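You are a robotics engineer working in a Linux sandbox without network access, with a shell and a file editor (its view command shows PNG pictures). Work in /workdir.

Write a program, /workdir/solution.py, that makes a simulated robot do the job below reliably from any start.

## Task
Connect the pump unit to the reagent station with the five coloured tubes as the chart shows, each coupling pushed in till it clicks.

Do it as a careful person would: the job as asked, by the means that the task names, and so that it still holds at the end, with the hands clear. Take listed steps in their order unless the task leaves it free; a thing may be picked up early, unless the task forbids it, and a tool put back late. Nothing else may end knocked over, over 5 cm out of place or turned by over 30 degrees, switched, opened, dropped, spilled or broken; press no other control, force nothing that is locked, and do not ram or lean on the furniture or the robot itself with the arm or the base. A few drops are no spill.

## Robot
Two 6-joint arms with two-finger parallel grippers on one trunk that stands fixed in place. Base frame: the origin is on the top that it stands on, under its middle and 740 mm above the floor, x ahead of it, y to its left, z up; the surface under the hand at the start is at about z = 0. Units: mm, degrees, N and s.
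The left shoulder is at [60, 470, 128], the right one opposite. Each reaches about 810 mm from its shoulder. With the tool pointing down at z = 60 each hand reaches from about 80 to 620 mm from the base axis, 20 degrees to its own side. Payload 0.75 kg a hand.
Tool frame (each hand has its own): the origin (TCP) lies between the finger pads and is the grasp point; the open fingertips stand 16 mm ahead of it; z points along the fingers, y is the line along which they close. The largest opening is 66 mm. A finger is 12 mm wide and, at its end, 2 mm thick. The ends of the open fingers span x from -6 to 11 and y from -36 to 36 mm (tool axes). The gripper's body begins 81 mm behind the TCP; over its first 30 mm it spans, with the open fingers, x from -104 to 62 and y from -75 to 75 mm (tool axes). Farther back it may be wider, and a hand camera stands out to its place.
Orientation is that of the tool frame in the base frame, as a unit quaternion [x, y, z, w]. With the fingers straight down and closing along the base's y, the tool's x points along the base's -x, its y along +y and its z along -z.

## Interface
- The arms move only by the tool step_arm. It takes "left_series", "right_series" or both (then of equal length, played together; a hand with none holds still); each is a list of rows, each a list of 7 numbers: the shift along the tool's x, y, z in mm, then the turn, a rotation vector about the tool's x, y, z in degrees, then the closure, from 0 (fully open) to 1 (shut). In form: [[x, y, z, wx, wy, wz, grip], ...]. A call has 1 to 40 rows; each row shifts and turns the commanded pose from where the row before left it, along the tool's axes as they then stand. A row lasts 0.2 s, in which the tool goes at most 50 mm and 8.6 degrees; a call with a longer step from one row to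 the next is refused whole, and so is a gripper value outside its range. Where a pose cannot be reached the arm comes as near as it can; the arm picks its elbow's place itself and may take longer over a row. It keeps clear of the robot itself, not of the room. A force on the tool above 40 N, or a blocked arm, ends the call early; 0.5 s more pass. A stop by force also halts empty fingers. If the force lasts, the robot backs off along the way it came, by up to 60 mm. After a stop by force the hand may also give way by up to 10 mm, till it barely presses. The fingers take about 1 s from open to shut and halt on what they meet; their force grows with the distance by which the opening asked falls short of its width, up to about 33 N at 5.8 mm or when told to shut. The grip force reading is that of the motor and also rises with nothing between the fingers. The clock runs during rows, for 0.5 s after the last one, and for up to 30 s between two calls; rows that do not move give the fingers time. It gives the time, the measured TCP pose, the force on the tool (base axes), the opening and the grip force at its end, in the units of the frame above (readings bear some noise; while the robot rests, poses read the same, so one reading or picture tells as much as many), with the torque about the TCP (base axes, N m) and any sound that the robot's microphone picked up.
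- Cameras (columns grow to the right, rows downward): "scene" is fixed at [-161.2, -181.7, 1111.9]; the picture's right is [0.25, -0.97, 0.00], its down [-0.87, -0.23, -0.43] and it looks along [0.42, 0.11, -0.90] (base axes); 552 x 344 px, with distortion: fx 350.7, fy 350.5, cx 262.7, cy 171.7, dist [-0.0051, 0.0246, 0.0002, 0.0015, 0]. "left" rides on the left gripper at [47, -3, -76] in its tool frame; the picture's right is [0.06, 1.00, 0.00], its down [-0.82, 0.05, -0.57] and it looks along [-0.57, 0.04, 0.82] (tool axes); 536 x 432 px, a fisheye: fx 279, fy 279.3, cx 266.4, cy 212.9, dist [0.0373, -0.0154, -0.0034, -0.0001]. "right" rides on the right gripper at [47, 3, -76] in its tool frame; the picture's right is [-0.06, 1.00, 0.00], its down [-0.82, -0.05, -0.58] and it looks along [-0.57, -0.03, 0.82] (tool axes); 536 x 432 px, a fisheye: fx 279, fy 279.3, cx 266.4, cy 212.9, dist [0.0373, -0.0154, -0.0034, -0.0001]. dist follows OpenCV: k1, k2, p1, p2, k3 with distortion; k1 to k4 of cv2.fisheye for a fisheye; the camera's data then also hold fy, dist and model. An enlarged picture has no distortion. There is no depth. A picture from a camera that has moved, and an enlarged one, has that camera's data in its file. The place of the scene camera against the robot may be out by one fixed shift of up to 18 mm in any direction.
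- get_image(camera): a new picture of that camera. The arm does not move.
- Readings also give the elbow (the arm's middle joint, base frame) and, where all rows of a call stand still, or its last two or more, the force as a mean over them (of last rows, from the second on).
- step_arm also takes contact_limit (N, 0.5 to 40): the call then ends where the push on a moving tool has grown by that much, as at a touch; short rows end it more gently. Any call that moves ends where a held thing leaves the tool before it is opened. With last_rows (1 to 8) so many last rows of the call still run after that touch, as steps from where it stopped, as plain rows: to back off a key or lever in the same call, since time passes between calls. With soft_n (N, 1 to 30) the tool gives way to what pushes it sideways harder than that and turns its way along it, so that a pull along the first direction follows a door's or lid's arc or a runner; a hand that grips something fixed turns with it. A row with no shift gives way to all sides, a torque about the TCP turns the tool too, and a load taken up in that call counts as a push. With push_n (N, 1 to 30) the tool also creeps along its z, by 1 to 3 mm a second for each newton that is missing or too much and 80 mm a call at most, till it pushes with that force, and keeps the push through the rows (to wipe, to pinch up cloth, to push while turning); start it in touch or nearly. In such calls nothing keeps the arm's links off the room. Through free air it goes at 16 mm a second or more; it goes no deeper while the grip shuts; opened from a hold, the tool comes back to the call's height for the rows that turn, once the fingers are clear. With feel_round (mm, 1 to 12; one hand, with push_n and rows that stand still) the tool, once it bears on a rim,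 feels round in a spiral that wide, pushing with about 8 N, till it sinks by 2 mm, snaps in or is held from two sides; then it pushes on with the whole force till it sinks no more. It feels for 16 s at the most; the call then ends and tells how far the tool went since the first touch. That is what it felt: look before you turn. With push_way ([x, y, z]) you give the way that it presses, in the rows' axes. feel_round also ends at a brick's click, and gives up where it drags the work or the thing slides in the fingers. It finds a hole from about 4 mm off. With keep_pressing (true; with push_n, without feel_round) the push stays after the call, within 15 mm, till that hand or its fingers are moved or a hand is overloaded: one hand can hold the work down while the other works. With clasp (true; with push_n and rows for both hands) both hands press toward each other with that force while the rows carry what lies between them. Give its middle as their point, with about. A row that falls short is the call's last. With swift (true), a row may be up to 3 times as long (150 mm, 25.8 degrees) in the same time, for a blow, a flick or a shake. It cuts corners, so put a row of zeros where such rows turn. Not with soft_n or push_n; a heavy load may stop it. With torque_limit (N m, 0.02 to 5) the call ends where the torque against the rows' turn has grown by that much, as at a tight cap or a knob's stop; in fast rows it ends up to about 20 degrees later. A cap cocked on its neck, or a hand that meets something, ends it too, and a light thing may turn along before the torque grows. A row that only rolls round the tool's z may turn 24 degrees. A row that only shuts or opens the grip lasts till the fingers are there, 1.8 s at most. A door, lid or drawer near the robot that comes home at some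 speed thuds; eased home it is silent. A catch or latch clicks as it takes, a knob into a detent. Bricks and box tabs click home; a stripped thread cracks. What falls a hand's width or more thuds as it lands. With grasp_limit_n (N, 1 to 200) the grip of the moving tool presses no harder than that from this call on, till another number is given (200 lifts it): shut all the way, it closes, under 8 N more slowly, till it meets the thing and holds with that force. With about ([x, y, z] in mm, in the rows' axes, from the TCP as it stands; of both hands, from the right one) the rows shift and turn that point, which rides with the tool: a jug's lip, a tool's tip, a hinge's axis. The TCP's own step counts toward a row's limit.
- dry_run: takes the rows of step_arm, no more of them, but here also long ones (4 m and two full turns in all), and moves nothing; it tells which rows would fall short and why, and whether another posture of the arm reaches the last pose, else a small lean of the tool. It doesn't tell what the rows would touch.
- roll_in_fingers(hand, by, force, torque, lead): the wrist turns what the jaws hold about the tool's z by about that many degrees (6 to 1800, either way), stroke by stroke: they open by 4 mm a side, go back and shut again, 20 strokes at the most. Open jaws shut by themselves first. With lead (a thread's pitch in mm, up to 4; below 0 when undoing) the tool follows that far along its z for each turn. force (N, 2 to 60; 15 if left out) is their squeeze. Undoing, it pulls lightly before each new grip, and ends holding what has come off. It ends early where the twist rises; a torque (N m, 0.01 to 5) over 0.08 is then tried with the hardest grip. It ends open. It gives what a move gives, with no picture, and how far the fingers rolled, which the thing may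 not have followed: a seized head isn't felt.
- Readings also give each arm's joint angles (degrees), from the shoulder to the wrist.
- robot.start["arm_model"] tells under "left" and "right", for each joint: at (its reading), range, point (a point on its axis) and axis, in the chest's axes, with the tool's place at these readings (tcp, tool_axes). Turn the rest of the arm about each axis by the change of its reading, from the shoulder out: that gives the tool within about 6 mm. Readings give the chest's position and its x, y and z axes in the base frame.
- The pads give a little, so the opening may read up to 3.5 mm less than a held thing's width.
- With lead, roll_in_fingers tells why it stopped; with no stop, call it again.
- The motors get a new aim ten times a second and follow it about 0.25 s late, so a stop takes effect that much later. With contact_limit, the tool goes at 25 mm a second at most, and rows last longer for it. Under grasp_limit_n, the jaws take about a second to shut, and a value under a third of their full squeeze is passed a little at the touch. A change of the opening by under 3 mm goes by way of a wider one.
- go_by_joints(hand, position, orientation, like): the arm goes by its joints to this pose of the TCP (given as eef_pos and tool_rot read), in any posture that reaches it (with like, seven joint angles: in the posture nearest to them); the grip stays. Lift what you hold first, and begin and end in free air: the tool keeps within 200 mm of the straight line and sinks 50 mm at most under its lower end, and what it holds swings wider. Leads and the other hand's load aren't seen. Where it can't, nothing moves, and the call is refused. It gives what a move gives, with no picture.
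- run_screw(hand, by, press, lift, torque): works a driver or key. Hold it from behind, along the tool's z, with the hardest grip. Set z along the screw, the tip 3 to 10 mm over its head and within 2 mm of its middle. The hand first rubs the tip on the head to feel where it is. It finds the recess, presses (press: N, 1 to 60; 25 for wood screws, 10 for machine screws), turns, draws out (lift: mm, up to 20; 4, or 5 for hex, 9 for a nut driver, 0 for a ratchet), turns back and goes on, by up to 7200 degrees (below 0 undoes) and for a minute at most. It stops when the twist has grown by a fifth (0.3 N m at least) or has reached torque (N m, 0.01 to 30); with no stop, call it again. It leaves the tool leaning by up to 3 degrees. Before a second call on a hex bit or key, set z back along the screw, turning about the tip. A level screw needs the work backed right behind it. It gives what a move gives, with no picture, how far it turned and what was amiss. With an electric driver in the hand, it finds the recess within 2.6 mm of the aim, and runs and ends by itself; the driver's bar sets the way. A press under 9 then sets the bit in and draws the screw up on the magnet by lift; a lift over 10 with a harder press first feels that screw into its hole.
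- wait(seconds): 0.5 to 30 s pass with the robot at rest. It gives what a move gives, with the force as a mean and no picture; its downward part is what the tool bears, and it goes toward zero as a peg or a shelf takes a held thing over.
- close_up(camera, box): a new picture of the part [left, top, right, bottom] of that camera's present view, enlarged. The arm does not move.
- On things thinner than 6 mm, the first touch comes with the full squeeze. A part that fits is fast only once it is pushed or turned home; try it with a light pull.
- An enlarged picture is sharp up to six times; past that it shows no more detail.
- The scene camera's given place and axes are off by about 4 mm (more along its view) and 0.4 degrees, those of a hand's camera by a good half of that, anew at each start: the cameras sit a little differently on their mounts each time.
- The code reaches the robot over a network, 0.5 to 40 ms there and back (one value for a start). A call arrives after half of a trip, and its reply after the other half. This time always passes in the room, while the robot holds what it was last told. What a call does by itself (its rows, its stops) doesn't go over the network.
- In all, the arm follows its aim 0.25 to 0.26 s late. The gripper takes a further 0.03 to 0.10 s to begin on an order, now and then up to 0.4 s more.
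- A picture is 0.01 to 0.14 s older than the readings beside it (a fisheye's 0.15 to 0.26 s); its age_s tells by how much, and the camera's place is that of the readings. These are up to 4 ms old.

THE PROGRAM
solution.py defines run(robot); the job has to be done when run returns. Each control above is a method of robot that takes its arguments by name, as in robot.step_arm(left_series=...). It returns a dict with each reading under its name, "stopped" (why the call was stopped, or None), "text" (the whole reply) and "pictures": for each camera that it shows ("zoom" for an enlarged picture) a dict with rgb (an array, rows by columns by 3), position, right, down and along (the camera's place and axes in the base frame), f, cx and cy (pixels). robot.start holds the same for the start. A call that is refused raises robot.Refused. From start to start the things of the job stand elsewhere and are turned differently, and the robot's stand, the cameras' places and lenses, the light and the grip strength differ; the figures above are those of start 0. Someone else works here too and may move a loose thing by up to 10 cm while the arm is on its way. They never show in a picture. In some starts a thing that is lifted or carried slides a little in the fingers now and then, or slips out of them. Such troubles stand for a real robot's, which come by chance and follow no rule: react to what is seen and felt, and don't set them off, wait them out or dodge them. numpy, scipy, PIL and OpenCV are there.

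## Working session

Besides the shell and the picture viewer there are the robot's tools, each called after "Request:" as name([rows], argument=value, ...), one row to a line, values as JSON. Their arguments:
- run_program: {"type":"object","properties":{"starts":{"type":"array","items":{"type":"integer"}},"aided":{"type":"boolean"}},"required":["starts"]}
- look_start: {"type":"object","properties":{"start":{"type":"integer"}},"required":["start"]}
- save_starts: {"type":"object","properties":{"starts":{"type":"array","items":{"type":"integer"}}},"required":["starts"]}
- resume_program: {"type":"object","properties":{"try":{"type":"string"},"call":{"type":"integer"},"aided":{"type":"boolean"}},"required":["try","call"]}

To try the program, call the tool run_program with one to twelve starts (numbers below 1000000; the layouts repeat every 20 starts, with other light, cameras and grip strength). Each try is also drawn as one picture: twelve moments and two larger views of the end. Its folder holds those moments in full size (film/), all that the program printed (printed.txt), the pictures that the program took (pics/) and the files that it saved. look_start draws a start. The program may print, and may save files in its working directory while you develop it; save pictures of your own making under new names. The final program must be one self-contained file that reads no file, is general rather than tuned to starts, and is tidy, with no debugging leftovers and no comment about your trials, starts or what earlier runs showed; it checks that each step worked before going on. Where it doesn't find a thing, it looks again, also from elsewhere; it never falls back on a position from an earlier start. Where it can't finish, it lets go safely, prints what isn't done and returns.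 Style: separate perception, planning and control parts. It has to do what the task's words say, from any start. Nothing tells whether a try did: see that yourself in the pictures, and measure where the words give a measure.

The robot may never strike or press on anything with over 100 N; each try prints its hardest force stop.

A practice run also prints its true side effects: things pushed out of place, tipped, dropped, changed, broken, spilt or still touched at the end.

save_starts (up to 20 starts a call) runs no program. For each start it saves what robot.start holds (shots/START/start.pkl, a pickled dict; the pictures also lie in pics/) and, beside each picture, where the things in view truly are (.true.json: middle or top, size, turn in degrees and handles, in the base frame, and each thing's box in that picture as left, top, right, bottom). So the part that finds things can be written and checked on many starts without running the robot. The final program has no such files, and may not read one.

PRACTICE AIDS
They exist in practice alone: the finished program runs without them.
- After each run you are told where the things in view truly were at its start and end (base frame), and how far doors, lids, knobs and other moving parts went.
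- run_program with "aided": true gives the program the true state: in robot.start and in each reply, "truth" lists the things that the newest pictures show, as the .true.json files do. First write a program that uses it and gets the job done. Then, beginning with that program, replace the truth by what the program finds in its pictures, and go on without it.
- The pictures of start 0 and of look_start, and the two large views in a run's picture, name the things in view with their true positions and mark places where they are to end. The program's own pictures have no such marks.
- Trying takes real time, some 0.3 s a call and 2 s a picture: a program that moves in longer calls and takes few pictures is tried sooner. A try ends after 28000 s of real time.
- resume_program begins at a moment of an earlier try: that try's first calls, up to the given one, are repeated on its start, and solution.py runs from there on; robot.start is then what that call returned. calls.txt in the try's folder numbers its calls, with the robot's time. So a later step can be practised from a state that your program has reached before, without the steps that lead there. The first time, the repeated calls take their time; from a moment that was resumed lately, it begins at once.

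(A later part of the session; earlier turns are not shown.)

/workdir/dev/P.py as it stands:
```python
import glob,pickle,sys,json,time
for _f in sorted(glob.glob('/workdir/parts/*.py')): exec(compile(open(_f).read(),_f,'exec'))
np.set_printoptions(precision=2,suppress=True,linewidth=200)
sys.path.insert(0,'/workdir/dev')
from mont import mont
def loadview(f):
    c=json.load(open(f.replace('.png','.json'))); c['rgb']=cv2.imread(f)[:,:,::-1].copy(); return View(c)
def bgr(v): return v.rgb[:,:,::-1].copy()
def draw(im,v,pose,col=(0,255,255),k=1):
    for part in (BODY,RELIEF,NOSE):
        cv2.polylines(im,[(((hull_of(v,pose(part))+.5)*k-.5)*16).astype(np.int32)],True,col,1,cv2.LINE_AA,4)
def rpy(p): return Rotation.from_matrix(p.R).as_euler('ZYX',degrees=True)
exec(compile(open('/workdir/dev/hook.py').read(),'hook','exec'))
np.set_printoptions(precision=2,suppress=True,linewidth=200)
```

```bash
cd /workdir && cat parts/90_job* dev/run.py dev/main.py dev/hook.py
```

```text
# ---------------------------------------------------------------- the job

ATTEMPTS = 6


class End:
    """One end of a tube: its port, the arm that works it, and where its coupling was last seen."""

    def __init__(self, colour, arm, port, pose):
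        self.colour, self.arm, self.port, self.pose = colour, arm, port, pose
        self.other = None
        self.plugged = False
        self.failures = 0
        self.failed_grasps = []
        self.empty_places = []

    def __str__(self):
        return f"the {self.colour} coupling for the {UNIT_OF[self.arm.name]}"

    @property
    def anchor(self):
        return self.other.port.p if self.other.plugged else None

    def may_lie_at(self, pose):
        """Whether a coupling of this colour at the pose is another one than that of the tube's other end."""
        return self.other.plugged or self.other.pose is None or np.linalg.norm(pose.p - self.other.pose.p) > 40

    def was_sought_at(self, pose):
        return any(np.linalg.norm(pose.p - place) < 20 for place in self.empty_places)


def assign(ends, poses):
    """Give the open ends of one tube, left before right, the poses found for its couplings, the surest of which come first."""
    if len(ends) == 1 or len(poses) > 1:
        for end, pose in zip(ends, sorted(poses[:len(ends)], key=lambda pose: -pose.p[1])):
            end.pose = pose
    elif poses:
        ends[int(poses[0].p[1] < 0)].pose = poses[0]


class Job:
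    def __init__(self, robot):
        self.room = Room()
        self.arms = [Arm(robot, name, self.room) for name in UNIT_OF]
        self.overhead = Overhead(robot)
        self.units = {}
        self.ends = []

    def prepare(self):
        calibration, faces = survey(self.arms, self.overhead, self.room)
        self.units = calibration.units
        chart = study_chart(self.arms, self.units, faces)
        for colour in COLOURS:
            pair = [End(colour, arm, self.units[name] @ Pose(None, port_place(chart[name][colour])),
                        calibration.couplings.get((colour, arm.side > 0))) for arm, name in zip(self.arms, UNIT_OF.values())]
            pair[0].other, pair[1].other = pair[1], pair[0]
            self.ends += pair

    def open_ends(self):
        return [end for end in self.ends if not end.plugged]

    def others(self, end):
        return [other.pose for other in self.open_ends() if other is not end and other.pose is not None]

    def look_from_above(self):
        """Find the loose couplings anew with the scene camera; both arms are parked."""
        views = self.overhead.tiles()
        for colour in COLOURS:
            ends = [end for end in self.open_ends() if end.colour == colour]
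            fits = distinct(fit for view in views if ends
                            for fit in CouplingFinder(view, colour).find(in_plain_view(self.room, view), DISTANT_SPREAD))
            assign(ends, [fit.pose for fit in fits if not any(end.was_sought_at(fit.pose) for end in ends)])

    def grasp_for(self, end, pose):
        return choose_grasp(end.arm, pose, end.port, self.others(end), end.failed_grasps)

    def next_end(self):
        """Couplings close to the units go first, since plugged-in tubes would be in the way of grasping them.

        Those that are hemmed in by others, or that have given trouble, wait."""
        def delay(end):
            if end.pose is None:
                return 300.0
            grasp, _ = self.grasp_for(end, end.pose)
            if grasp is None:
                return 600.0
            return min(box.distance(end.pose.p) for box in self.room.units) + 25 * grasp.crowding(end.pose, self.others(end))

        waiting = [end for end in self.open_ends() if end.failures < ATTEMPTS]
        return min(waiting, key=lambda end: delay(end) + 40 * end.failures, default=None)

    def connect(self, end):
        """Plug one end in; if it cannot be held well for that where it lies, first move it to a better place."""
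        arm = end.arm
        if end.pose is None:
            end.pose = search(arm, end.colour, end.port.p[0], end.may_lie_at)
        for _ in range(3):
            end.pose, grasp, direct = hover_over(arm, end.colour, end.pose, functools.partial(self.grasp_for, end))
            end.failed_grasps.append(grasp)
            pick_up(arm, end.colour, grasp, end.pose)
            if not direct or arm.opening < WIDEST_HOLD:
                end.failed_grasps.clear()
            if direct and arm.opening < WIDEST_HOLD and plug_in(arm, end.colour, grasp, end.port, end.anchor):
                end.plugged = True
                self.room.add_plug(end.port)
                release(arm, end.port)
                return
            end.pose = put_down(arm, grasp, end.port, self.others(end), end.anchor)
        raise Lost("three grasps have not got it into its port")

    def work_on(self, end):
        try:
            self.connect(end)
            park(end.arm)
        except (Lost, Blocked) as trouble:
            print(f"Trouble with {end}: {trouble}")
            end.failures += 1
            if isinstance(trouble, Unseen):
                end.empty_places.append(end.pose.p)
                end.pose = None
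            retire(end.arm)

    def sits_in_port(self, end, view):
        """Whether the scene camera's view shows the coupling home in its port, or else a closer look from the hand."""
        if is_seated(view, end.colour, end.port):
            return True
        for aside in (0, 35):
            end.arm.travel(end.port @ hand_pose((-70, aside * end.arm.side, 70), 0, 25), opening=FULL_OPENING)
            seated = is_seated(end.arm.look(seat_of(end.port).p, 70), end.colour, end.port)
            if seated:
                break
        park(end.arm)
        return seated

    def inspect(self):
        """Look at all plugged-in ends; those that have come out are open again. Tells whether all were in place."""
        out = []
        for arm in self.arms:
            view = self.overhead.look(self.units[UNIT_OF[arm.name]]([(x, y, 0) for x in (-70, 30) for y in (-150, 150)]))
            out += [end for end in self.ends if end.arm is arm and end.plugged and not self.sits_in_port(end, view)]
        for end in out:
            print(f"Trouble with {end}: it is no longer in its port")
            end.plugged, end.pose = False, None
            end.failures += 1
            self.room.remove_plug(end.port)
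        return not out

    def step(self):
        """Do the next piece of work. Tells whether there was any."""
        end = self.next_end()
        if end:
            self.work_on(end)
        elif self.inspect():
            return False
        if self.open_ends():
            self.look_from_above()
        return True
def run(robot):
    job = Job(robot)
    try:
        job.prepare()
        while job.step():
            pass
    except (Blocked, robot.Refused) as trouble:
        print(f"The work cannot go on: {trouble}")
        for arm in job.arms:
            with contextlib.suppress(Blocked, robot.Refused):
                retire(arm)
    undone = [str(end) for end in job.open_ends()] if job.ends else ["all five tubes"]
    print("Not connected: " + ", ".join(undone) if undone else "All five tubes are connected.")
def run(robot):
    robot = Counted(robot)
    try:
        if 'STATE' in globals(): job = restore(robot)
        else:
            job = Job(robot); job.prepare(); note('job', units=job.units, offsets=[a.offsets for a in job.arms], camera=[a.camera for a in job.arms], ends=[(e.colour, e.arm.name, e.port, e.pose) for e in job.ends])
        for k in range(globals().get('STEPS', 99)):
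            checkpoint(robot, job, quiet=True)
            if not job.step(): break
        print('open:', [str(e) for e in job.open_ends()])
    finally:
        dump()
# ---- development hooks
import copy, pickle, os, time, json, io, base64, zlib
np.set_printoptions(precision=1, suppress=True, linewidth=200)
LOG = []
class Counted:
    def __init__(self, robot, calls=0): self.robot, self.calls, self.start, self.Refused = robot, calls, robot.start, robot.Refused
    def __getattr__(self, name):
        def call(**k):
            self.calls += 1; r = getattr(self.robot, name)(**k); self.last = r; return r
        return call
class _P(pickle.Pickler):
    light = False
    def persistent_id(self, o):
        if isinstance(o, Counted): return 'ROBOT'
        if isinstance(o, type) and o.__module__ == Pose.__module__: return o.__name__
        if self.light and isinstance(o, np.ndarray) and o.dtype == np.uint8 and o.ndim == 3: return 'NONE'
class _U(pickle.Unpickler):
    robot = None
    def persistent_load(self, i): return self.robot if i == 'ROBOT' else None if i == 'NONE' else globals()[i]
def note(kind, **k): LOG.append(dict(kind=kind, **k))
def dump():
    with open('log.pkl', 'wb') as f: _P(f).dump(LOG)
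def undump(f): return _U(open(f, 'rb')).load()
def checkpoint(robot, state, name='', quiet=False):
    with open(f'ck_{robot.calls}.pkl', 'wb') as f:
        p = _P(f); p.light = True; p.dump(state)
    if not quiet: print('checkpoint', robot.calls, name)
def restore(robot):
    u = _U(io.BytesIO(zlib.decompress(base64.b64decode(STATE)))); u.robot = robot; robot.calls = STATE_CALL
    return u.load()
def truth_of(r):
    T = r.get('truth', []); return T['things'] if isinstance(T, dict) else T
_look, _send, _olook = Arm.look, Arm.send, Overhead.look
def look(self, *a, **k):
    v = _look(self, *a, **k); note('view', arm=self.name, view=copy.copy(v), call=self.robot.calls, truth=truth_of(self.robot.last)); return v
def olook(self, *a, **k):
    v = _olook(self, *a, **k); note('view', arm=None, view=copy.copy(v), call=self.robot.calls, truth=truth_of(self.robot.last)); return v
def send(self, rows, **k):
    try: return _send(self, rows, **k)
    finally:
        r = getattr(self.robot, 'last', None)
        if r and 't' in r: note('send', arm=self.name, rows=len(rows), command=self.command, pose=self.pose, read=self.read, angles=self.angles, t=r['t'],
         text=extra(r), stopped=r.get('stopped'), force=self.force, opening=self.opening, closure=self.closure, call=self.robot.calls, sag=self.trim)
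Arm.look, Arm.send, Overhead.look = look, send, olook
_ph, _pu, _ho, _rp, _near, _inf = push_home, pick_up, hover_over, refit_port, CouplingFinder.near, CouplingFinder.in_fingers
def push_home(arm, port, held):
    note('push', port=port, held=held); r = _ph(arm, port, held); note('pushed', ok=r[0]); return r
def hover_over(arm, colour, coupling, *a):
    note('pick', arm=arm.name, colour=colour, pose=coupling, call=arm.robot.calls)
    p, g, d = _ho(arm, colour, coupling, *a); note('chosen', grasp=(g.pitch, g.roll, int(g.flipped), g.opening, int(g.along)), direct=d, pose=p); return p, g, d
def pick_up(arm, *a):
    _pu(arm, *a); note('picked', width=arm.opening)
def refit_port(*a):
    p = _rp(*a); note('ring' if p else 'noring', pose=p, args=a[1:]); return p
def near(self, guess, allowed):
    p = _near(self, guess, allowed); note('fit' if p else 'nofit', pose=p, args=(self.colour, [guess], (12,))); return p
def in_fingers(self, guess):
    p = _inf(self, guess); note('fit' if p else 'nofit', pose=p, args=(self.colour, [guess], (5,))); return p
CouplingFinder.near, CouplingFinder.in_fingers = near, in_fingers
View.__getstate__ = lambda self: {k: v for k, v in self.__dict__.items() if k != 'paint'}
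def rpy(p): return Rotation.from_matrix(p.R).as_euler('ZYX', degrees=True)
def show(p): return f'{p.p} {rpy(p)}'
def extra(r):
    return ' | '.join(l for l in r['text'].split('\n') if l.strip() and not l.startswith(('t:', 'left', 'right', 'chest', 'head pan')))
```

```bash
cd /workdir && cat parts/50_room* parts/52_routes* parts/54_grasps*
```

```text
# ---------------------------------------------------------------- planning: what to keep clear of

SIDE_WALLS = 565.0
NEAREST_FACE = 290.0
UNIT_BOXES = {"pump": [((0, -146, 0), (200, 146, 168)), ((-11, -130, 88), (0, 130, 132)), ((180, -210, 0), (320, 210, 520))],
              "station": [((0, -147, 0), (200, 147, 100)), ((25, -135, 0), (120, 135, 265))]}


def box_points(low, high, spacing=16.0):
    """Points along the edges of a box."""
    ticks = [np.linspace(a, b, int(np.ceil((b - a) / spacing)) + 1) for a, b in zip(low, high)]
    points = np.array(list(itertools.product(*ticks)))
    return points[((points == low) | (points == high)).sum(1) >= 2]


HAND_BODY = np.vstack([box_points((-20, -75, -106), (20, 75, -80)), box_points((42, -11, -97), (62, 11, -74)),
                       Pose(turn("y", 28), (-86, 0, -118))(box_points((-22, -22, -15), (22, 22, 15)))])


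def hand_points(opening):
    """Points on the gripper's hull, in the tool's frame."""
    share = np.linspace(0, 1, 8)[:, None, None]
    edges = [finger[:4] * (1 - share) + finger[[5, 4, 6, 7]] * share for finger in fingers(opening)]
    return np.vstack([HAND_BODY, *(e.reshape(-1, 3) for e in edges)])


class Box:
    def __init__(self, pose, low, high):
        self.half = (np.array(high) - low) / 2
        self.inward = (pose @ Pose(None, low + self.half)).inv()

    def distance(self, points):
        beyond = np.abs(self.inward(points)) - self.half
        return np.linalg.norm(np.maximum(beyond, 0), axis=-1) + np.minimum(beyond.max(-1), 0)


class Room:
    """The fixed things, and the couplings that have been plugged in."""

    def __init__(self):
        self.units = [Box(Pose(), (NEAREST_FACE, -380, 0), (700, 380, 265))]
        self.plugs = {}

    @property
    def boxes(self):
        return [*self.units, *self.plugs.values()]

    def place_units(self, units):
        self.units = [Box(pose.shifted(-UP * pose.p[2]), *box) for name, pose in units.items() for box in UNIT_BOXES[name]]

    def add_plug(self, port):
        self.plugs[port] = Box(port, (RELIEF_END - BODY_HALF[0], -9, -9), (0, 9, 9))

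    def remove_plug(self, port):
        del self.plugs[port]

    def hides(self, points, eye):
        """Which of the points have a box between them and the eye."""
        sight = points + np.linspace(0, 0.45, 60)[:, None, None] * (eye - points)
        return np.min([box.distance(sight) for box in self.boxes], axis=(0, 1)) < 0

    def distance(self, points):
        """How far each point is from the nearest thing other than the table."""
        xy = points[..., :2]
        feet = np.linalg.norm(xy[..., None, :] - ARM_FEET, axis=-1).min(-1) - FOOT_RADIUS
        return np.min([SIDE_WALLS + 8 - np.abs(points[..., 1]), np.linalg.norm(xy, axis=-1) - POLE_RADIUS,
                       np.maximum(feet, points[..., 2] - 130), *(box.distance(points) for box in self.boxes)], axis=0)

    def clearance(self, chain, q, hand):
        """The least distance of an arm at these joint angles, with these points on its tool, from the room's things."""
        tool, joints, axes = chain.links(q)
        shoulder, elbow, wrist = joints[1], joints[2], joints[4]
        share = np.linspace(0, 1, 7)[:, None]
        middles = np.vstack([elbow + share * (wrist - elbow), wrist + share * 0.4 * (tool.p - wrist)])
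        sideways = 45 * abs(axes[1, 1]) + 22 * abs(axes[1, 0])
        upper_arm = SIDE_WALLS + 8 - max(abs(elbow[1]), abs(shoulder[1])) - sideways
        return min(self.distance(tool(hand)).min(), self.distance(middles).min() - 38, upper_arm)
# ---------------------------------------------------------------- planning: ways for an arm

JOINT_MARGIN = 9.0
LEASH = 490.0
LEVER = np.array([5.0, 6.0, 5.0, 2.0, 3.0, 1.0])


class Blocked(Exception):
    """A move cannot be made, or was stopped on its way."""


def postures(chain, pose):
    """The joint angles for a pose with the elbow up and the wrist bent down, or None."""
    wrist = pose((0, 0, -200)) - chain.points[0]
    swing = np.sign(chain.axes[0, 2]) * np.degrees(np.arctan2(wrist[1], wrist[0]))
    for spin in (0, 120, -120):
        q = chain.inverse(pose, (swing, 10, 110, 0, 70, spin))
        if q is not None:
            q = wrap(q)
            if q[4] > 12 and abs(q[3]) < 100 and chain.allows(q, JOINT_MARGIN):
                return q
    return None


def straight(chain, q, pose):
    """Joint angles along the straight line from q to a pose, or None if the arm cannot follow it."""
    start, path = chain.forward(q), [q]
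    step = start.step_to(pose)
    count = int(max(1, np.ceil(np.linalg.norm(step[:3]) / 15), np.ceil(np.linalg.norm(step[3:]) / 6)))
    for k in range(1, count + 1):
        q = chain.inverse(start.nudged(step * k / count), q)
        if q is None or not chain.allows(q, JOINT_MARGIN - 3) or np.abs(q - path[-1]).max() > 25:
            return None
        path.append(q)
    return path


def swept(a, b):
    """Joint angles along the even turn of all joints from a to b."""
    return list(np.linspace(a, b, int(np.ceil(np.linalg.norm((b - a) * LEVER) / 18)) + 2))


def route(room, chain, q, goal, hand, heights, anchor=None):
    """A way from q to the goal's joint angles that is clear of the room and keeps the tool within these heights.

    With an anchor, where the other end of a carried tube is fixed, it also leaves that tube slack."""
    start, end = chain.forward(q), chain.forward(goal)
    low, high = min(heights[0], start.p[2] - 2, end.p[2] - 2), max(heights[1], start.p[2] + 5, end.p[2] + 5)
    margin = min(8.0, room.clearance(chain, q, hand) - 1, room.clearance(chain, goal, hand) - 1)
    leash = anchor is not None and max(LEASH, *(np.linalg.norm(pose.p - anchor) + 5 for pose in (start, end)))

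    def free(at):
        place = chain.forward(at).p
        slack = anchor is None or np.linalg.norm(place - anchor) < leash
        return slack and low < place[2] < high and room.clearance(chain, at, hand) > margin

    def leg(a, b):
        for path in (straight(chain, a, chain.forward(b)), swept(a, b)):
            if path and np.abs(path[-1] - b).max() < 1 and all(map(free, path)):
                return path
        return None

    direct = leg(q, goal)
    if direct:
        return direct
    side = np.sign(chain.points[0, 1])
    turned = chain.forward((q + goal) / 2).R
    stops = [postures(chain, Pose(R, (x, side * y, z))) for R in (turned, start.R, end.R) for x in (170, 230, 290, 360)
             for y in (60, 180, 300, 440) for z in np.linspace(low + 15, high - 15, 3)]
    stops = [s for s in stops if s is not None and free(s)]
    stops.sort(key=lambda s: np.linalg.norm((s - q) * LEVER) + np.linalg.norm((goal - s) * LEVER))
    outs, backs = [], []
    for stop in stops:
        out, back = leg(q, stop), leg(stop, goal)
        if out and back:
            return out + back[1:]
        outs += [out] * bool(out)
        backs += [back] * bool(back)
    for out, back in itertools.product(outs[:8], backs[:8]):
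        middle = leg(out[-1], back[0])
        if middle:
            return out + middle[1:] + back[1:]
    raise Blocked(f"no clear way to {end.p.round()}")
# ---------------------------------------------------------------- planning: grasps

HOVER = 55.0
BEST_PITCH = 38
LEAST_PLUG_PITCH = 30
ON_BODY, ON_RELIEF = -1.0, -21.0
SHIFT_COST = 25.0
LEAST_MOVE = 35.0
COUPLING_LOW, COUPLING_HIGH = (RELIEF_END, -8, -8), (NOSE_TIP, 8, 8)


def upright(coupling):
    """The coupling's pose without any roll about its axis, and with its slope kept within bounds."""
    slope = np.clip(np.degrees(np.arcsin(coupling.R[2, 0])), -15, 15)
    return Pose(turn("z", coupling.heading) @ turn("y", -slope), coupling.p)


class Grasp:
    """A way to hold a coupling by the sides of its body or, where there is no room for that, of its strain relief.

    The fingers lean toward the nose by pitch and round the coupling's axis by roll; a flipped hand has its camera
    over the nose. Only a hand that leans well toward the nose fits in front of a port."""

    def __init__(self, pitch, roll, flipped, opening, along=ON_BODY):
        self.pitch, self.roll, self.flipped, self.opening, self.along = pitch, roll, flipped, opening, along
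        self.can_plug = pitch >= LEAST_PLUG_PITCH and not flipped and along == ON_BODY
        self.least_width = 12.0 if along == ON_BODY else 3.0
        self.hand = hand_points(opening)
        self.way_out = turn("x", roll) @ UP
        R = hand_pose((0, 0, 0), 0, pitch, roll).R @ turn("z", 180 * flipped)
        grip = Pose(R, np.array([along, 0, -0.5]) - R @ FINGERTIP)
        self.rise = max(0.0, 1 - BODY_HALF[2] - grip(self.hand)[:, 2].min())
        self.grip = grip.shifted(UP * self.rise)
        self.cost = (0.2 * abs(roll) + 0.1 * abs(pitch - BEST_PITCH) + 2 * flipped + 0.1 * (34 - opening) + self.rise
                     + SHIFT_COST * (not self.can_plug) + 10 * (along == ON_RELIEF))

    def at(self, coupling, height=0.0):
        return upright(coupling) @ self.grip.shifted(self.way_out * height)

    def is_like(self, other):
        return (self.flipped, self.along) == (other.flipped, other.along) and abs(self.roll - other.roll) < 15

    def crowding(self, coupling, others):
        return crowding(self.at(coupling)(self.hand), others, 4.0)

    def held(self):
        """The coupling's pose in the tool's frame once the pads have squared it up."""
        return Grasp(self.pitch, 0, self.flipped, self.opening).grip.inv()


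def all_grasps():
    rolls = (0, 10, -10, 20, -20, 30, -30, 38, -38)
    ways = [*itertools.product((38, 30, 46, 15, 0, -15), rolls, (False, True), (34, 24)),
            *itertools.product((30, 15, 0), rolls, (False, True), (20, 15), [ON_RELIEF])]
    return sorted((grasp for grasp in itertools.starmap(Grasp, ways) if grasp.rise < 3), key=lambda grasp: grasp.cost)


GRASPS = all_grasps()


def approach(arm, grasp, coupling, margin):
    """The joint angles at the grasp, if the arm can come down to it with this clearance; else None."""
    if arm.room.distance(grasp.at(coupling)(grasp.hand)).min() < margin:
        return None
    above = postures(arm.chain, grasp.at(coupling, HOVER))
    way = above is not None and straight(arm.chain, above, grasp.at(coupling))
    return way[-1] if way and all(arm.room.clearance(arm.chain, q, grasp.hand) >= margin for q in way) else None


def turns_short_way(arm, q, grasp, coupling, port):
    """Whether the wrist can turn a coupling to its port without winding the tube round the hand."""
    there = postures(arm.chain, port @ Pose(None, (-50, 0, 0)) @ grasp.held().inv())
    if there is None:
        return False
    turned = arm.side * ((there[5] - q[5]) - (there[0] - q[0]))
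    return abs(turned - wrap(port.heading - coupling.heading)) < 150


def crowding(points, others, margin):
    """How far the points reach into this margin round the other couplings."""
    return sum(max(0.0, margin - Box(other, COUPLING_LOW, COUPLING_HIGH).distance(points).min()) for other in others)


def choose_grasp(arm, coupling, port, others, failed):
    """The best grasp of a coupling (None if there is none), and whether it can be plugged in from that grasp.

    Grasps that are like the failed ones, or whose pads would meet the body's edges and not its sides, count as worse."""
    best, least = (None, False), np.inf
    for grasp in GRASPS:
        askew = abs((roll_of(coupling) - grasp.roll + 45) % 90 - 45) * (grasp.along == ON_BODY)
        cost = grasp.cost + 0.6 * max(0.0, askew - 25) + 6 * sum(map(grasp.is_like, failed))
        q = approach(arm, grasp, coupling, -1.0) if cost < least else None
        if q is not None:
            direct = grasp.can_plug and turns_short_way(arm, q, grasp, coupling, port)
            tight = max(0.0, 7 - arm.room.clearance(arm.chain, q, grasp.hand))
            cost += SHIFT_COST * (grasp.can_plug and not direct) + 0.7 * tight**2 + 3 * grasp.crowding(coupling, others)
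            if cost < least:
                best, least = (grasp, direct), cost
    return best


def choose_spot(arm, grasp, coupling, port, others, anchor):
    """A place near by to which this grasp can take a coupling, and where it can be grasped for plugging in."""
    steps = np.arange(-180, 181, 20)
    moves = sorted(itertools.product(steps, steps, (0, -20, 20, -45, 45, -90, 90)), key=lambda m: np.hypot(*m[:2]) + abs(m[2]))
    easy, holding = GRASPS[0], arm.q
    for dx, dy, swing in (move for move in moves if np.hypot(*move[:2]) >= LEAST_MOVE):
        spot = level(coupling.p[0] + dx, coupling.p[1] + dy, BODY_HALF[2], coupling.heading + swing)
        if (anchor is not None and np.linalg.norm(spot.p - anchor) > LEASH) or arm.room.distance(spot.p) < 80:
            continue
        if crowding(spot(box_points((-45, -18, 0), (35, 18, 1), 9)), others, 8.0):
            continue
        q = approach(arm, easy, spot, 15.0)
        if q is not None and abs(q[5]) < 155 and turns_short_way(arm, q, easy, spot, port):
            down = approach(arm, grasp, spot, 8.0)
            if down is not None and abs(down[5] - holding[5]) < 150:
                return spot
    raise Blocked("no free place to put the coupling down")
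```

```bash
cd /workdir && cat parts/18_out* parts/20_coup* parts/25_fing* parts/30_ports*
```

```text
# ---------------------------------------------------------------- perception: colours and outlines

COLOURS = ("green", "yellow", "blue", "black", "red")


class Paint:
    """A picture's colours, freed of the cast of its light.

    A field has two layers: one that tells a thing from its surroundings in light and shade alike, and one in
    proportion to the brightness, in which a blurred edge keeps its true place."""

    def __init__(self, rgb):
        image = cv2.GaussianBlur(rgb.astype(np.float32), (0, 0), 0.7)
        few = image[::4, ::4].reshape(-1, 3)
        top = few.max(1)
        grey = few[(top > 70) & (top < 250) & (top - few.min(1) < 0.3 * top)]
        cast = np.median(grey / grey.mean(1, keepdims=True), axis=0) if len(grey) > 50 else np.float32(1)
        self.image = image / cast
        self.value = self.image.max(2)
        self.chroma = (self.value - self.image.min(2)) / (self.value + 20)

    def darkness(self):
        return np.dstack([-1.5 * np.log(self.value + 5), -self.value])

    def whiteness(self):
        least = self.image.min(2)
        return np.dstack([3 * np.log(least + 20), least])

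    def tint(self, colour):
        """The field that is about 1 where the picture has the colour, and 0 or less elsewhere."""
        r, g, b = np.moveaxis(self.image, 2, 0)
        if colour == "black":
            ground = cv2.morphologyEx(cv2.blur(self.value, (9, 9)), cv2.MORPH_CLOSE, np.ones((151, 151), np.uint8))
            dark = np.log(0.9 * np.minimum(cv2.blur(ground, (61, 61)), 1.2 * np.percentile(self.value, 70)) / (self.value + 5))
            return np.dstack([dark / 0.7 - 3 * np.maximum(self.chroma - 0.2, 0), -self.value]).astype(np.float32)
        lead, full = {"red": (r - np.maximum(1.25 * g, b), 0.5), "green": (g - np.maximum(r, b), 0.3),
                      "blue": (b - np.maximum(r, g), 0.4), "yellow": (np.minimum(r, 2 * g - 0.8 * r) - b, 0.5)}[colour]
        return np.dstack([np.clip(lead / (self.value + 20) / full, 0, 1.2), np.maximum(lead, 0)])


def hull_of(view, points):
    return cv2.convexHull(view.project(points).astype(np.float32))


def uncovered(pixels, hulls, margin):
    """Which pixels lie outside all the convex outlines, even when these are widened by the margin."""
    free = np.ones(len(pixels), bool)
    for hull in hulls:
        corners = hull.reshape(-1, 2)
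        edges = np.roll(corners, -1, 0) - corners
        normals = np.c_[edges[:, 1], -edges[:, 0]] / np.maximum(np.linalg.norm(edges, axis=1, keepdims=True), 1e-9)
        free &= (pixels @ normals.T - (corners * normals).sum(1)).max(1) >= margin
    return free


def outline(view, pose, part, step):
    """Evenly spaced points of a convex part's outline (in its own frame) and their outward normals in the picture."""
    pixels = view.project(pose(part))
    ring = cv2.convexHull(pixels.astype(np.float32), returnPoints=False).ravel()
    ring = np.r_[ring, ring[0]]
    edges = np.diff(pixels[ring], axis=0)
    lengths = np.maximum(np.linalg.norm(edges, axis=1), 1e-9)
    run = np.r_[0, np.cumsum(lengths)]
    at = np.arange(step / 2, run[-1], step)
    k = np.minimum(np.searchsorted(run, at) - 1, len(edges) - 1)
    share = ((at - run[k]) / lengths[k])[:, None]
    points = part[ring[k]] * (1 - share) + part[ring[k + 1]] * share
    return points, np.c_[edges[k, 1], -edges[k, 0]] / lengths[k, None]


def find_edges(field, pixels, normals, reach):
    """Where the field falls most steeply along each normal: the offset, and the height of that fall."""
    step = max(0.5, reach / 30)
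    s = np.arange(-reach - 6 * step, reach + 6.5 * step, step)
    profile = sample(field, pixels[:, None] + s[None, :, None] * normals[:, None])
    fall, sharp = np.moveaxis(profile[:, :-6] + profile[:, 1:-5] - profile[:, 5:-1] - profile[:, 6:], 2, 0)
    s, rows = s[3:-3], np.arange(len(pixels))
    rough = np.argmax(fall * np.exp(-0.5 * (s / reach) ** 2), axis=1)
    k = np.argmax(np.where(np.abs(s - s[rough, None]) < 2.6, sharp, -np.inf)[:, 1:-1], axis=1) + 1
    before, peak, after = sharp[rows, k - 1], sharp[rows, k], sharp[rows, k + 1]
    fine = np.clip(0.5 * (before - after) / np.minimum(before - 2 * peak + after, -1e-6), -1, 1)
    return s[k] + fine * step, fall[rows, rough] / 2


def contrast(field, pixels, normals, gap):
    """How much the field falls, on the whole, from a gap inside an outline to a gap outside it."""
    inner, outer = (sample(field, pixels + side * gap * normals)[..., 0] for side in (-1, 1))
    return np.clip(inner - outer, -0.5, 0.8).mean(-1)


class Fit:
    """A fitted pose, and for each part how many points of its outline show and how many of these lie on an edge."""

    def __init__(self, pose, shown, found):
        self.pose, self.shown, self.found = pose, np.array(shown), np.array(found)
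        self.support = self.found / np.maximum(self.shown, 1)
        self.score = 0.0


def fit_outline(view, parts_at, start, spread, reaches, prior=None):
    """Pull a model's outline onto the picture's edges, looking as far for them as each of the reaches (mm) in turn.

    parts_at(pose) lists (field, points, normals) for each part; the field falls outward across its outline.
    spread tells how far the pose may lie from the prior (mm and degrees, in its own axes)."""
    pose, prior = start, prior or start
    stiff = 1 / np.asarray(spread, float) ** 2
    for reach in reaches:
        parts = parts_at(pose)
        shown = [len(points) for _, points, _ in parts]
        if sum(shown) < 12:
            return Fit(pose, shown, [0] * len(parts))
        scale = view.scale_at(pose.p)
        found = [find_edges(field, view.project(pose(points)), normals, max(reach * scale, 2.0))
                 for field, points, normals in parts if len(points)]
        offset, height = (np.concatenate(column) for column in zip(*found))
        points, normals = (np.vstack([part[k] for part in parts]) for k in (1, 2))
        target = view.project(pose(points)) + offset[:, None] * normals
        clear = height > 0.12
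        noise = max(0.12 * reach * scale, 0.7)

        def misses(at):
            return ((view.project(at(points)) - target) * normals).sum(1)

        for _ in range(4):
            miss = misses(pose)
            slopes = np.column_stack([(misses(pose.nudged(d)) - miss) / 0.05 for d in 0.05 * np.eye(6)])
            weight = clear / (noise**2 + miss**2)
            pose = pose.nudged(np.linalg.solve(slopes.T @ (slopes * weight[:, None]) + np.diag(stiff),
                                               stiff * pose.step_to(prior) - slopes.T @ (weight * miss)))
    good = clear & (np.abs(misses(pose)) < max(0.4 * scale, 1.2))
    return Fit(pose, shown, [part.sum() for part in np.split(good, np.cumsum(shown)[:-1])])
# ---------------------------------------------------------------- perception: couplings
# A coupling's frame: origin in the middle of its square body, x toward its white nose, z up.

BODY_HALF = np.array([14.0, 8.0, 8.0])
NOSE_TIP = 28.0
RELIEF_END = -24.0
TUBE_RADIUS = 2.5
LOOSE_SPREAD = (15, 15, 6, 15, 8, 25)
DISTANT_SPREAD = (20, 20, 0.4, 1, 1, 30)
HELD_SPREAD = (5, 1.5, 4, 6, 10, 2)
LEAST_SCORE, SURE_SCORE = 0.55, 0.75


def rounded_box(half, radius):
    ways = np.array([unit(np.array(w, float)) for w in itertools.product(range(3), repeat=3) if any(w)])
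    octant = half - radius + radius * ways
    return np.unique(np.vstack([octant * s for s in itertools.product((-1, 1), repeat=3)]).round(2), axis=0)


def lathe(*rings, corners=20):
    a = np.linspace(0, 2 * np.pi, corners, endpoint=False)
    return np.vstack([np.c_[np.full(len(a), x), r * np.cos(a), r * np.sin(a)] for x, r in rings])


BODY = rounded_box(BODY_HALF, 2.75)
RELIEF = lathe((-BODY_HALF[0], 4.3), (RELIEF_END, 3.65))
NOSE = lathe((BODY_HALF[0], 3.0), (NOSE_TIP - 0.5, 3.0), (NOSE_TIP + 0.2, 2.3))
STUB = lathe((RELIEF_END, TUBE_RADIUS), (RELIEF_END - 12, TUBE_RADIUS))
CORES = [lathe((-10, 5), (-3, 5), (3, 5), (10, 5), corners=6), lathe(*((x, 1.5) for x in (-17, -20, -23)), corners=4),
         lathe(*((x, 1) for x in (18, 22, 26)), corners=4)]


def roll_of(coupling):
    """How far a coupling is rolled from lying flat on one of its four sides (degrees)."""
    return (np.degrees(np.arctan2(coupling.R[2, 1], coupling.R[2, 2])) + 45) % 90 - 45


class CouplingFinder:
    """Finds and fits couplings of one colour in one picture."""

    def __init__(self, view, colour):
        self.view, self.colour, self.hidden = view, colour, finger_hulls(view)
        self.tint, self.white = view.paint.tint(colour), view.paint.whiteness()
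        other_tubes = (view.paint.chroma > 0.4) & (self.tint[..., 0] < 0.15)
        self.from_others = cv2.distanceTransform((~other_tubes).astype(np.uint8), cv2.DIST_L2, 3)

    def shown(self, pixels, margin):
        """Which pixels are in the picture and this far from the fingers and from tubes of other colours."""
        if not len(pixels):
            return np.zeros(0, bool)
        return uncovered(pixels, self.hidden, margin) & self.view.shows(pixels, 3) & (sample(self.from_others, pixels) > margin)

    def parts_at(self, pose, whole=False):
        """Field, outline points and normals of body, strain relief and nose; unless whole, only what the picture shows."""
        view, scale = self.view, self.view.scale_at(pose.p)
        body, relief, nose, stub = (hull_of(view, pose(part)) for part in (BODY, RELIEF, NOSE, STUB))
        from_ahead = pose.inv()(view.pose.p)[0] > BODY_HALF[0]
        parts = []
        for field, part, spacing, covers in ((self.tint, BODY, 0.9, [relief, stub] + [nose] * int(from_ahead)),
                                             (self.tint, RELIEF, 0.6, [body, stub]), (self.white, NOSE, 0.35, [body])):
            points, normals = outline(view, pose, part, spacing * max(scale, 1.5))
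            pixels = view.project(pose(points))
            free = uncovered(pixels, covers, 0.5 * scale) & (whole | self.shown(pixels, scale))
            parts.append((field, points[free], normals[free]))
        return parts

    def in_sight(self, pose):
        """The share of a coupling's outline that the picture would show at this pose."""
        shown, whole = (sum(len(points) for _, points, _ in self.parts_at(pose, whole)) for whole in (False, True))
        return shown / max(whole, 1)

    def colouring(self, pose):
        """From -1 to 1 for body, strain relief and nose: how well what shows of each has the colour that it should."""
        eye, agreements = pose.inv()(self.view.pose.p), []
        for core, sign in zip(CORES, (1, 1, -1)):
            pixels = self.view.project(pose(core))
            shown = self.shown(pixels, 0)
            if core is not CORES[0]:
                sight = core + np.linspace(0, 40, 20)[:, None, None] * unit(eye)
                shown &= ~(np.abs(sight) < BODY_HALF + 1.2).all(-1).any(0)
            agreement = sign * np.clip((sample(self.tint, pixels)[:, 0] - 0.35) / 0.2, -1, 1)
            agreements.append(agreement[shown].sum() / max(shown.sum(), 4))
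        return np.array(agreements)

    def likeness(self, pose):
        """A quick measure of how much the picture looks like a coupling at about this pose."""
        scale, score = self.view.scale_at(pose.p), self.colouring(pose) @ (0.1, 0.15, 0.15)
        for (field, points, normals), gap, share in zip(self.parts_at(pose), (2.5, 1.8, 1.6), (1.0, 0.4, 0.5)):
            if len(points):
                score += share * contrast(field, self.view.project(pose(points)), normals, gap * scale)
        return score

    def fit(self, guess, spread, reaches=(5, 3, 2, 1.2, 0.8, 0.6)):
        """The fit from a guess. Its score is the share of the outline that was found, or 0 if the colours are wrong."""
        rough = fit_outline(self.view, self.parts_at, guess, spread, reaches[:-2])
        fit = fit_outline(self.view, self.parts_at, rough.pose, spread, reaches[-4:])
        body, relief, nose = self.colouring(fit.pose)
        if abs(fit.pose.R[2, 0]) < 0.6 and body > 0.1 and min(relief, nose) > -0.5 and relief + nose > -0.1 and fit.found[0] >= 15:
            share = self.in_sight(fit.pose)
            fit.score = fit.found.sum() / fit.shown.sum() * share / (0.3 + 0.7 * share) - 0.001 * abs(roll_of(fit.pose))
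        return fit

    def fits_at(self, place, spread, count):
        """Fits from the likeliest headings at a place, both lying flat and lying on an edge."""
        guesses = [level(*place, heading) for heading in range(0, 360, 20)]
        ranked = sorted(((self.likeness(guess), k) for k, guess in enumerate(guesses)), reverse=True)
        return [self.fit(guesses[k] @ Pose(turn("x", roll)), spread)
                for likeness, k in ranked[:count] if likeness > 0.4 for roll in (0, 40)]

    def find(self, allowed, spread, least=SURE_SCORE):
        """All couplings that lie on the table at allowed places and score this well, as fits, the best first."""
        depth = cv2.distanceTransform((self.tint[..., 0] > 0.45).astype(np.uint8), cv2.DIST_L2, 5)
        peaks = np.argwhere((depth > 1.5) & (depth >= cv2.dilate(depth, np.ones((7, 7), np.uint8))))[:, ::-1]
        if not len(peaks):
            return []
        places = self.view.at_height(peaks, BODY_HALF[2])
        radii = depth[peaks[:, 1], peaks[:, 0]] * np.linalg.norm(places - self.view.pose.p, axis=1) / self.view.focal[0]
        keep = (radii > 4.5) & (radii < 16) & self.shown(peaks, 0) & allowed(places)
        tried, fits = [], []
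        for place in places[keep][np.argsort(-radii[keep])]:
            if len(tried) < 25 and all(np.linalg.norm(place - other) > 7 for other in tried):
                tried.append(place)
                fits += self.fits_at(place, spread, 3)
        return distinct(fit for fit in fits if fit.score > least and self.is_credible(fit))

    def is_credible(self, fit):
        """Whether a fit lies near the table and, as shadows and lettering are black too, a black one shows its nose."""
        return fit.pose.p[2] < 40 and (self.colour != "black" or (fit.found[2] >= 10 and fit.support[2] > 0.5))

    def near(self, guess, allowed):
        """The pose of the loose coupling that shows best round a guessed pose, or None."""
        def best_of(fits):
            return max(fits, key=lambda f: f.score - 0.002 * np.linalg.norm(f.pose.p - guess.p))

        best = self.fit(guess, LOOSE_SPREAD)
        if best.score < 0.85:
            best = best_of([best, *self.find(allowed, LOOSE_SPREAD, LEAST_SCORE)])
        if best.score < 0.85:
            starts = [level(*best.pose.p, best.pose.heading + swing) @ Pose(turn("x", roll))
                      for swing in (0, 20, -20, 180, 200, 160) for roll in (0, 40)]
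            best = best_of([best, *filter(self.is_credible, (self.fit(start, LOOSE_SPREAD) for start in starts))])
        return best.pose if best.score > LEAST_SCORE else None

    def in_fingers(self, guess):
        """The pose of a held coupling, which may have slid, tipped or rolled from the guess; or None."""
        best = None
        for roll, slope, x, z in itertools.product((0, 45), (0, -20, 20), (0, -6, 6), (0, -4, 4)):
            fit = self.fit(guess @ Pose(turn("y", slope) @ turn("x", roll), (x, 0, z)), HELD_SPREAD, (3, 2, 1.2, 0.8, 0.6))
            support = fit.found[:2].sum() / max(fit.shown[:2].sum(), 1)
            if fit.score > (best.score + 0.03 if best else 0.4) and support > 0.7:
                best = fit
                if support > 0.88:
                    break
        return best and best.pose


def distinct(fits):
    """The fits without repeats, the best first."""
    kept = []
    for fit in sorted(fits, key=lambda f: -f.score):
        if all(np.linalg.norm(fit.pose.p - other.pose.p) > 20 for other in kept):
            kept.append(fit)
    return kept
# ---------------------------------------------------------------- perception: the hand's own fingers

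FINGER = np.array([[8.5, 0.1, 16], [8.5, 2.1, 16], [-1.2, 0.1, 15.4], [-1.2, 2.1, 15.4],
                   [20, 29, -42.3], [20, 6, -42.3], [-26.7, 7.1, -56.3], [-26.7, 25, -56.3]])
FINGERTIP = np.array([3.85, 0.0, 15.0])


def fingers(opening):
    """The corners of both fingers in the tool's frame."""
    one = FINGER + [0, max(opening, 0) / 2, 0]
    return [one, one * [1, -1, 1]]


def finger_hulls(view):
    return [hull_of(view, view.tool(finger)) for finger in fingers(view.opening)] if view.tool else []


def fingertip_shift(view):
    """How far the fingers stand from where the camera's data put them (tool axes), or None if they do not show."""
    dark = view.paint.darkness()

    def parts_at(pose):
        parts = []
        for finger in fingers(view.opening):
            points, normals = outline(view, pose, finger, 0.6 * view.scale_at(pose.p))
            near_tip = (points[:, 2] > -12) & view.shows(view.project(pose(points)), 5)
            parts.append((dark, points[near_tip], normals[near_tip]))
        return parts

    points, normals = (np.vstack([part[k] for part in parts_at(view.tool)]) for k in (1, 2))
    shifts = np.array(list(itertools.product(np.arange(-9, 9.1, 1.5), repeat=3)))
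    edge = contrast(dark, view.project(view.tool(points + shifts[:, None])), normals, 1.2 * view.scale_at(view.tool.p))
    start = view.tool @ Pose(None, shifts[np.argmax(edge - 0.002 * np.linalg.norm(shifts, axis=1))])
    fit = fit_outline(view, parts_at, start, (3, 3, 3, 0.01, 0.01, 0.01), (3, 2, 1.5, 0.8, 0.8))
    return view.tool.step_to(fit.pose)[:3] if min(fit.support) > 0.7 else None
# ---------------------------------------------------------------- perception: ports
# A unit's frame: origin in its middle port, x into the face, y to the robot's left, z up.

PORT_PITCH = 54.0
PORT_HEIGHT = 60.0
RING = lathe((0, 11.2), corners=60)


def port_place(index):
    """The place of a port in its unit's frame, counted from the left."""
    return np.array([0.0, (2 - index) * PORT_PITCH, 0.0])


def ring_centres(view):
    """Pixels of the middles of all dark grey rings round a darker hole."""
    grey = view.paint.image.mean(2)
    found = []
    for level in np.geomspace(50, 170, 10):
        contours, _ = cv2.findContours((grey < level).astype(np.uint8), cv2.RETR_LIST, cv2.CHAIN_APPROX_NONE)
        for contour in contours:
            if not 20 < len(contour) < 500:
                continue
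            centre, (short, long), angle = cv2.fitEllipse(contour)
            if not 4 < short < 200 or long > 3.6 * short or any(np.hypot(*(f - centre)) < long / 2 for f in found):
                continue
            axes = turn("z", angle)[:2, :2] * [short / 2, long / 2]
            radii = np.linalg.norm((contour[:, 0] - centre) @ np.linalg.inv(axes).T, axis=1)
            if np.abs(radii - 1).mean() * short / 2 > 0.3 + 0.008 * short:
                continue
            a = np.linspace(0, 2 * np.pi, 16, endpoint=False)
            circles = centre + np.array([0.12, 0.7, 1.35])[:, None, None] * (np.c_[np.cos(a), np.sin(a)] @ axes.T)
            hole, ring, face = np.median(sample(grey, circles), axis=1)
            if hole < 0.88 * ring and ring < 0.85 * face and np.median(sample(view.paint.chroma, circles)[1]) < 0.3:
                found.append(np.array(centre))
    return np.array(found).reshape(-1, 2)


def port_rows(points):
    """The poses of units whose five ports are all among the points, the best supported first."""
    guesses = []
        span = a - b
        if abs(np.linalg.norm(span) / PORT_PITCH - 4) < 0.5 and abs(span[0]) < 0.6 * span[1]:
            hits = np.linalg.norm((points[:, None] - np.linspace(a, b, 5)) / [15, 9, 9], axis=2) < 1
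            if hits.any(0).all():
                guesses.append((hits.sum(), level(*(a + b) / 2, np.degrees(np.arctan2(-span[0], span[1])))))
    rows = []
    for _, pose in sorted(guesses, key=lambda guess: -guess[0]):
        if all(np.linalg.norm(pose.p - other.p) > 5 * PORT_PITCH for other in rows):
            rows.append(pose)
    return rows


def refit_port(view, guess, hidden):
    """A port's pose from the edge of its ring, which lies near the guess; None if too little of that edge shows."""
    dark, scale = view.paint.darkness(), view.scale_at(guess.p)

    def parts_at(pose):
        points, normals = outline(view, pose, RING, 0.6 * scale)
        free = uncovered(view.project(pose(points)), hidden, 1.0 * scale)
        return [(dark, points[free], normals[free])]

    _, points, normals = parts_at(guess)[0]
    if len(points) < 18:
        return None
    shifts = np.array([(0, *yz) for yz in itertools.product(np.arange(-9, 9.1, 0.75), repeat=2)])
    edge = contrast(dark, view.project(guess(points + shifts[:, None])), normals, 1.2 * scale)
    hole = contrast(dark, view.project(guess(points * 0.33 + shifts[:, None])), normals, 1.5 * scale)
    start = guess @ Pose(None, shifts[np.argmax(edge + 0.3 * hole)])
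    fit = fit_outline(view, parts_at, start, (2.5, 3, 3, 0.01, 0.01, 0.01), (1.8, 1.2, 0.8))
    return fit.pose if fit.found[0] >= 18 and fit.support[0] > 0.5 else None
```

```bash
cd /workdir && cat parts/70_survey* ; cat dev/story.py dev/pick.py dev/t18.py dev/build.sh dev/state.sh
```

```text
# ---------------------------------------------------------------- skills: getting to know the place

PARK = (300.0, 470.0, 320.0)
LOOKOUTS = [((230, 150, 190), 0, 48), ((225, 50, 120), 20, 35), ((200, 150, 130), 70, 25), ((180, 290, 90), 90, 35)]
MORE_LOOKOUTS = [((230, 80, 170), 0, 48), ((225, 230, 130), 15, 48), ((220, 120, 130), -20, 40)]
CHART_LOOKS = [(14, 0), (19, 25), (10, -25)]
UNIT_OF = {"left": "pump", "right": "station"}


def own_side(arm, position, heading, pitch):
    return hand_pose(np.multiply(position, (1, arm.side, 1)), arm.side * heading, pitch)


def park(arm):
    arm.travel(own_side(arm, PARK, 0, 0), speed=240.0, opening=FULL_OPENING)


def face_view(arm, unit_pose, aside=0):
    """An enlarged picture of a unit's row of ports and of the labels under it."""
    arm.travel(unit_pose @ hand_pose((-80, aside, 100), 0, 36), opening=FULL_OPENING)
    return arm.look(unit_pose([(0, y, z) for y in (-140, 140) for z in (-58, 20)]), 8)


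def chart_view(arm, pump, heading):
    """An enlarged picture of the chart; the heading swings the fingers off one of its columns."""
    arm.travel(pump @ hand_pose((-80, 0, 190), heading, 44), opening=FULL_OPENING)
    return arm.look((pump @ CHART)([(0, y, z) for y in (-CHART_HALF_WIDTH, CHART_HALF_WIDTH) for z in (0, CHART_HEIGHT)]), 4)


def study_chart(arms, units, faces):
    """For each unit, the port that the chart gives each colour. What is unclear is looked at again from elsewhere."""
    chart = {}
    for arm in arms:
        name = UNIT_OF[arm.name]
        for heading, aside in CHART_LOOKS:
            if aside:
                park(arms[0])
                faces[name] = face_view(arm, units[name], aside)
                park(arm)
            chart[name] = read_chart(name, chart_view(arms[0], units["pump"], arm.side * heading), faces[name], units)
            if chart[name]:
                break
        else:
            raise Blocked(f"the chart's column for the {name} could not be read")
    park(arms[0])
    return chart


class Overhead:
    """The fixed scene camera."""

    def __init__(self, robot):
        self.robot = robot
        self.lens = View(robot.start["pictures"]["scene"])
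        self.given = self.pose = self.lens.pose

    def look(self, at):
        """A picture enlarged to these points."""
        box = self.lens.box_round(self.lens.project(at, self.pose), 0)
        view = View(self.robot.close_up(camera="scene", box=box)["pictures"]["zoom"])
        view.in_lens = self.given.inv() @ view.pose
        view.pose = self.pose @ view.in_lens
        return view

    def tiles(self):
        tile = np.array([(0, 0, 0), (310, 0, 0), (0, 380, 0), (310, 380, 0)])
        return [self.look(tile + (x, y, 0)) for x in (-40, 210) for y in (-510, -190, 130)]


def look_round(arm, lookouts, calibration):
    """Take pictures from the lookouts; the fingers in them show how the camera sits on the hand."""
    views = []
    for lookout in lookouts:
        arm.travel(own_side(arm, *lookout))
        views.append(arm.look())
    park(arm)
    shifts = [shift for shift in map(fingertip_shift, views) if shift is not None]
    if shifts:
        arm.camera = arm.camera.shifted(-np.median(shifts, axis=0))
    for view in views:
        view.pose = view.tool @ arm.camera @ view.in_lens
        calibration.add_view(view, arm)


def survey(arms, overhead, room):
    """Look at the table from above and with both hands, and work out where everything truly stands.

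    Gives the calibration, and a picture of each unit's face."""
    calibration = Calibration(arms, overhead.given)
    for arm in arms:
        arm.synchronise()
        park(arm)
    for view in overhead.tiles():
        calibration.add_view(view)
    for lookouts in (LOOKOUTS, MORE_LOOKOUTS):
        for arm in arms:
            look_round(arm, lookouts, calibration)
        if calibration.solve():
            break
    else:
        raise Blocked("the two units' ports were not found")
    room.place_units(calibration.units)
    faces = {}
    for arm in arms:
        name = UNIT_OF[arm.name]
        faces[name] = face_view(arm, calibration.units[name])
        calibration.add_view(faces[name], arm)
        park(arm)
    calibration.solve()
    room.place_units(calibration.units)
    overhead.pose = overhead.given.nudged(calibration.scene_shift)
    return calibration, faces
# usage: story.py run [from-to] [v]: one line per pick / push
exec(open('/workdir/dev/P.py').read())
np.set_printoptions(precision=1,suppress=True,linewidth=200)
L=undump(sys.argv[1]+'/log.pkl'); verbose='v' in sys.argv
lo,hi=map(int,sys.argv[2].split('-')) if len(sys.argv)>2 and '-' in sys.argv[2] else (0,99999)
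push=None; call=0; line=''
def f(a): return ' '.join('%.0f'%x for x in a)
for e in L:
    k=e['kind']; call=e.get('call',call)
    if k=='send': last=e
    if not lo<=call<=hi: continue
    if k=='pick': line+=f"\n#{e['call']} {e['arm'][0]} {e['colour']} [{f(e['pose'].p[:2])} {e['pose'].heading:.0f}]"
    if k=='chosen': line+=f" -> [{f(e['pose'].p)} / {f(rpy(e['pose']))}] {e['grasp']} {'D' if e['direct'] else 'shift'}"
    if k=='picked': line+=f" w{e['width']}"
    if k in('nofit','noring'): line+=f' {k}@{call}'
    if k=='push': push=e; line+=f" | " + (f"\n     held {e['held'].p} {rpy(e['held'])}" if verbose else '')
    if k=='send':
        if push: 
            n=(push['port'].inv()@e['pose']@push['held'])(NOSE_POINT)
            if verbose: line+=f" {n}"
            if 'snap' in e['text']: line+=f'*{n[0]:.1f}'
        t=' '.join(x for x in e['text'].split(' | ') if 'stops so far' not in x and 'snap' not in x)
        if t: line+=f" !{e['call']} {t[:80]}"
    if k=='pushed': line+=' ok' if e['ok'] else f' miss{n[0]:.1f}'; push=None
print(line)
# usage: pick.py cols w run:call,call run:call ...  montage with fits (yellow/magenta) and failed guesses (cyan)
exec(open('/workdir/dev/P.py').read())
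out=[]
for a in sys.argv[3:]:
    run,calls=a.split(':'); L=undump('runs/'+run+'/log.pkl'); calls=list(map(int,calls.split(',')))
    ims={}; im=None
    for e in L:
        if e['kind']=='view':
            v=e['view']; im=None
            if e['call'] in calls: im=bgr(v); ims[e['call']]=(im,e)
        if im is None: continue
        if e['kind']=='fit': draw(im,v,e['pose'])
        if e['kind']=='nofit': draw(im,v,e['args'][1][0],(255,255,0))
        if e['kind'] in('ring','noring'):
            t=np.linspace(0,6.283,40); p=e['pose'] or e['args'][0]
            cv2.polylines(im,[(v.project(p(np.c_[0*t,11.2*np.cos(t),11.2*np.sin(t)]))*16).astype(np.int32)],True,(255,0,255) if e['pose'] else (255,255,0),1,cv2.LINE_AA,4)
    for c in calls:
        im,e=ims[c]
        if e['arm']: im=im[::-1,::-1].copy()
        cv2.putText(im,run.split('start')[1]+':'+str(c),(5,30),0,1.0,(255,0,255),2); out.append(im)
mont(out,'v/a.png',int(sys.argv[1]),int(sys.argv[2]))
exec(open('/workdir/dev/P.py').read())
np.set_printoptions(precision=1,suppress=True,linewidth=220)
A=[]
for run in sorted(glob.glob('runs/'+sys.argv[1]+'_*')):
    L=undump(run+'/log.pkl'); push=None; sends=[]
    for e in L:
        k=e['kind']
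        if k=='pick': col=e['colour']; arm=e['arm']
        if k=='ring': sends=[]
        if k=='send': sends.append(e)
        if k=='push': push=e; n0=len(sends)
        if k=='pushed':
            d=np.array([(push['port'].inv()@s['pose']@push['held'])(NOSE_POINT) for s in sends])
            A.append(np.r_[e['ok'],n0,d[n0-1],d[n0]])
            if not e['ok'] or 'v' in sys.argv: print(run[-2:],sends[-1]['call'],arm[0],col[:3],'ok ' if e['ok'] else 'MISS',*d[:n0],'|',*d[n0:n0+2])
A=np.array(A); H=A[A[:,0]==1]; print(len(A),len(H),'steps',np.bincount(A[:,1].astype(int))); np.set_printoptions(precision=2); print(H[:,2:].mean(0),H[:,2:].std(0))
#!/bin/bash
# usage: build.sh [extra files]  -> solution.py
cd /workdir
python3 - "$@" <<'PY'
import glob,sys
fs=sorted(glob.glob('parts/*.py'))+sys.argv[1:]
open('solution.py','w').write('\n\n\n'.join(open(f).read().strip('\n') for f in fs)+'\n')
PY
python3 -m py_compile solution.py
#!/bin/bash
# usage: state.sh run_folder call -> dev/state.py
python3 - "$1" "$2" <<'PY'
import sys,base64,zlib
b=open(f'{sys.argv[1]}/ck_{sys.argv[2]}.pkl','rb').read()
open('/workdir/dev/state.py','w').write(f'STATE_CALL = {sys.argv[2]}\nSTATE = {base64.b64encode(zlib.compress(b))!r}\n')
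PY
```

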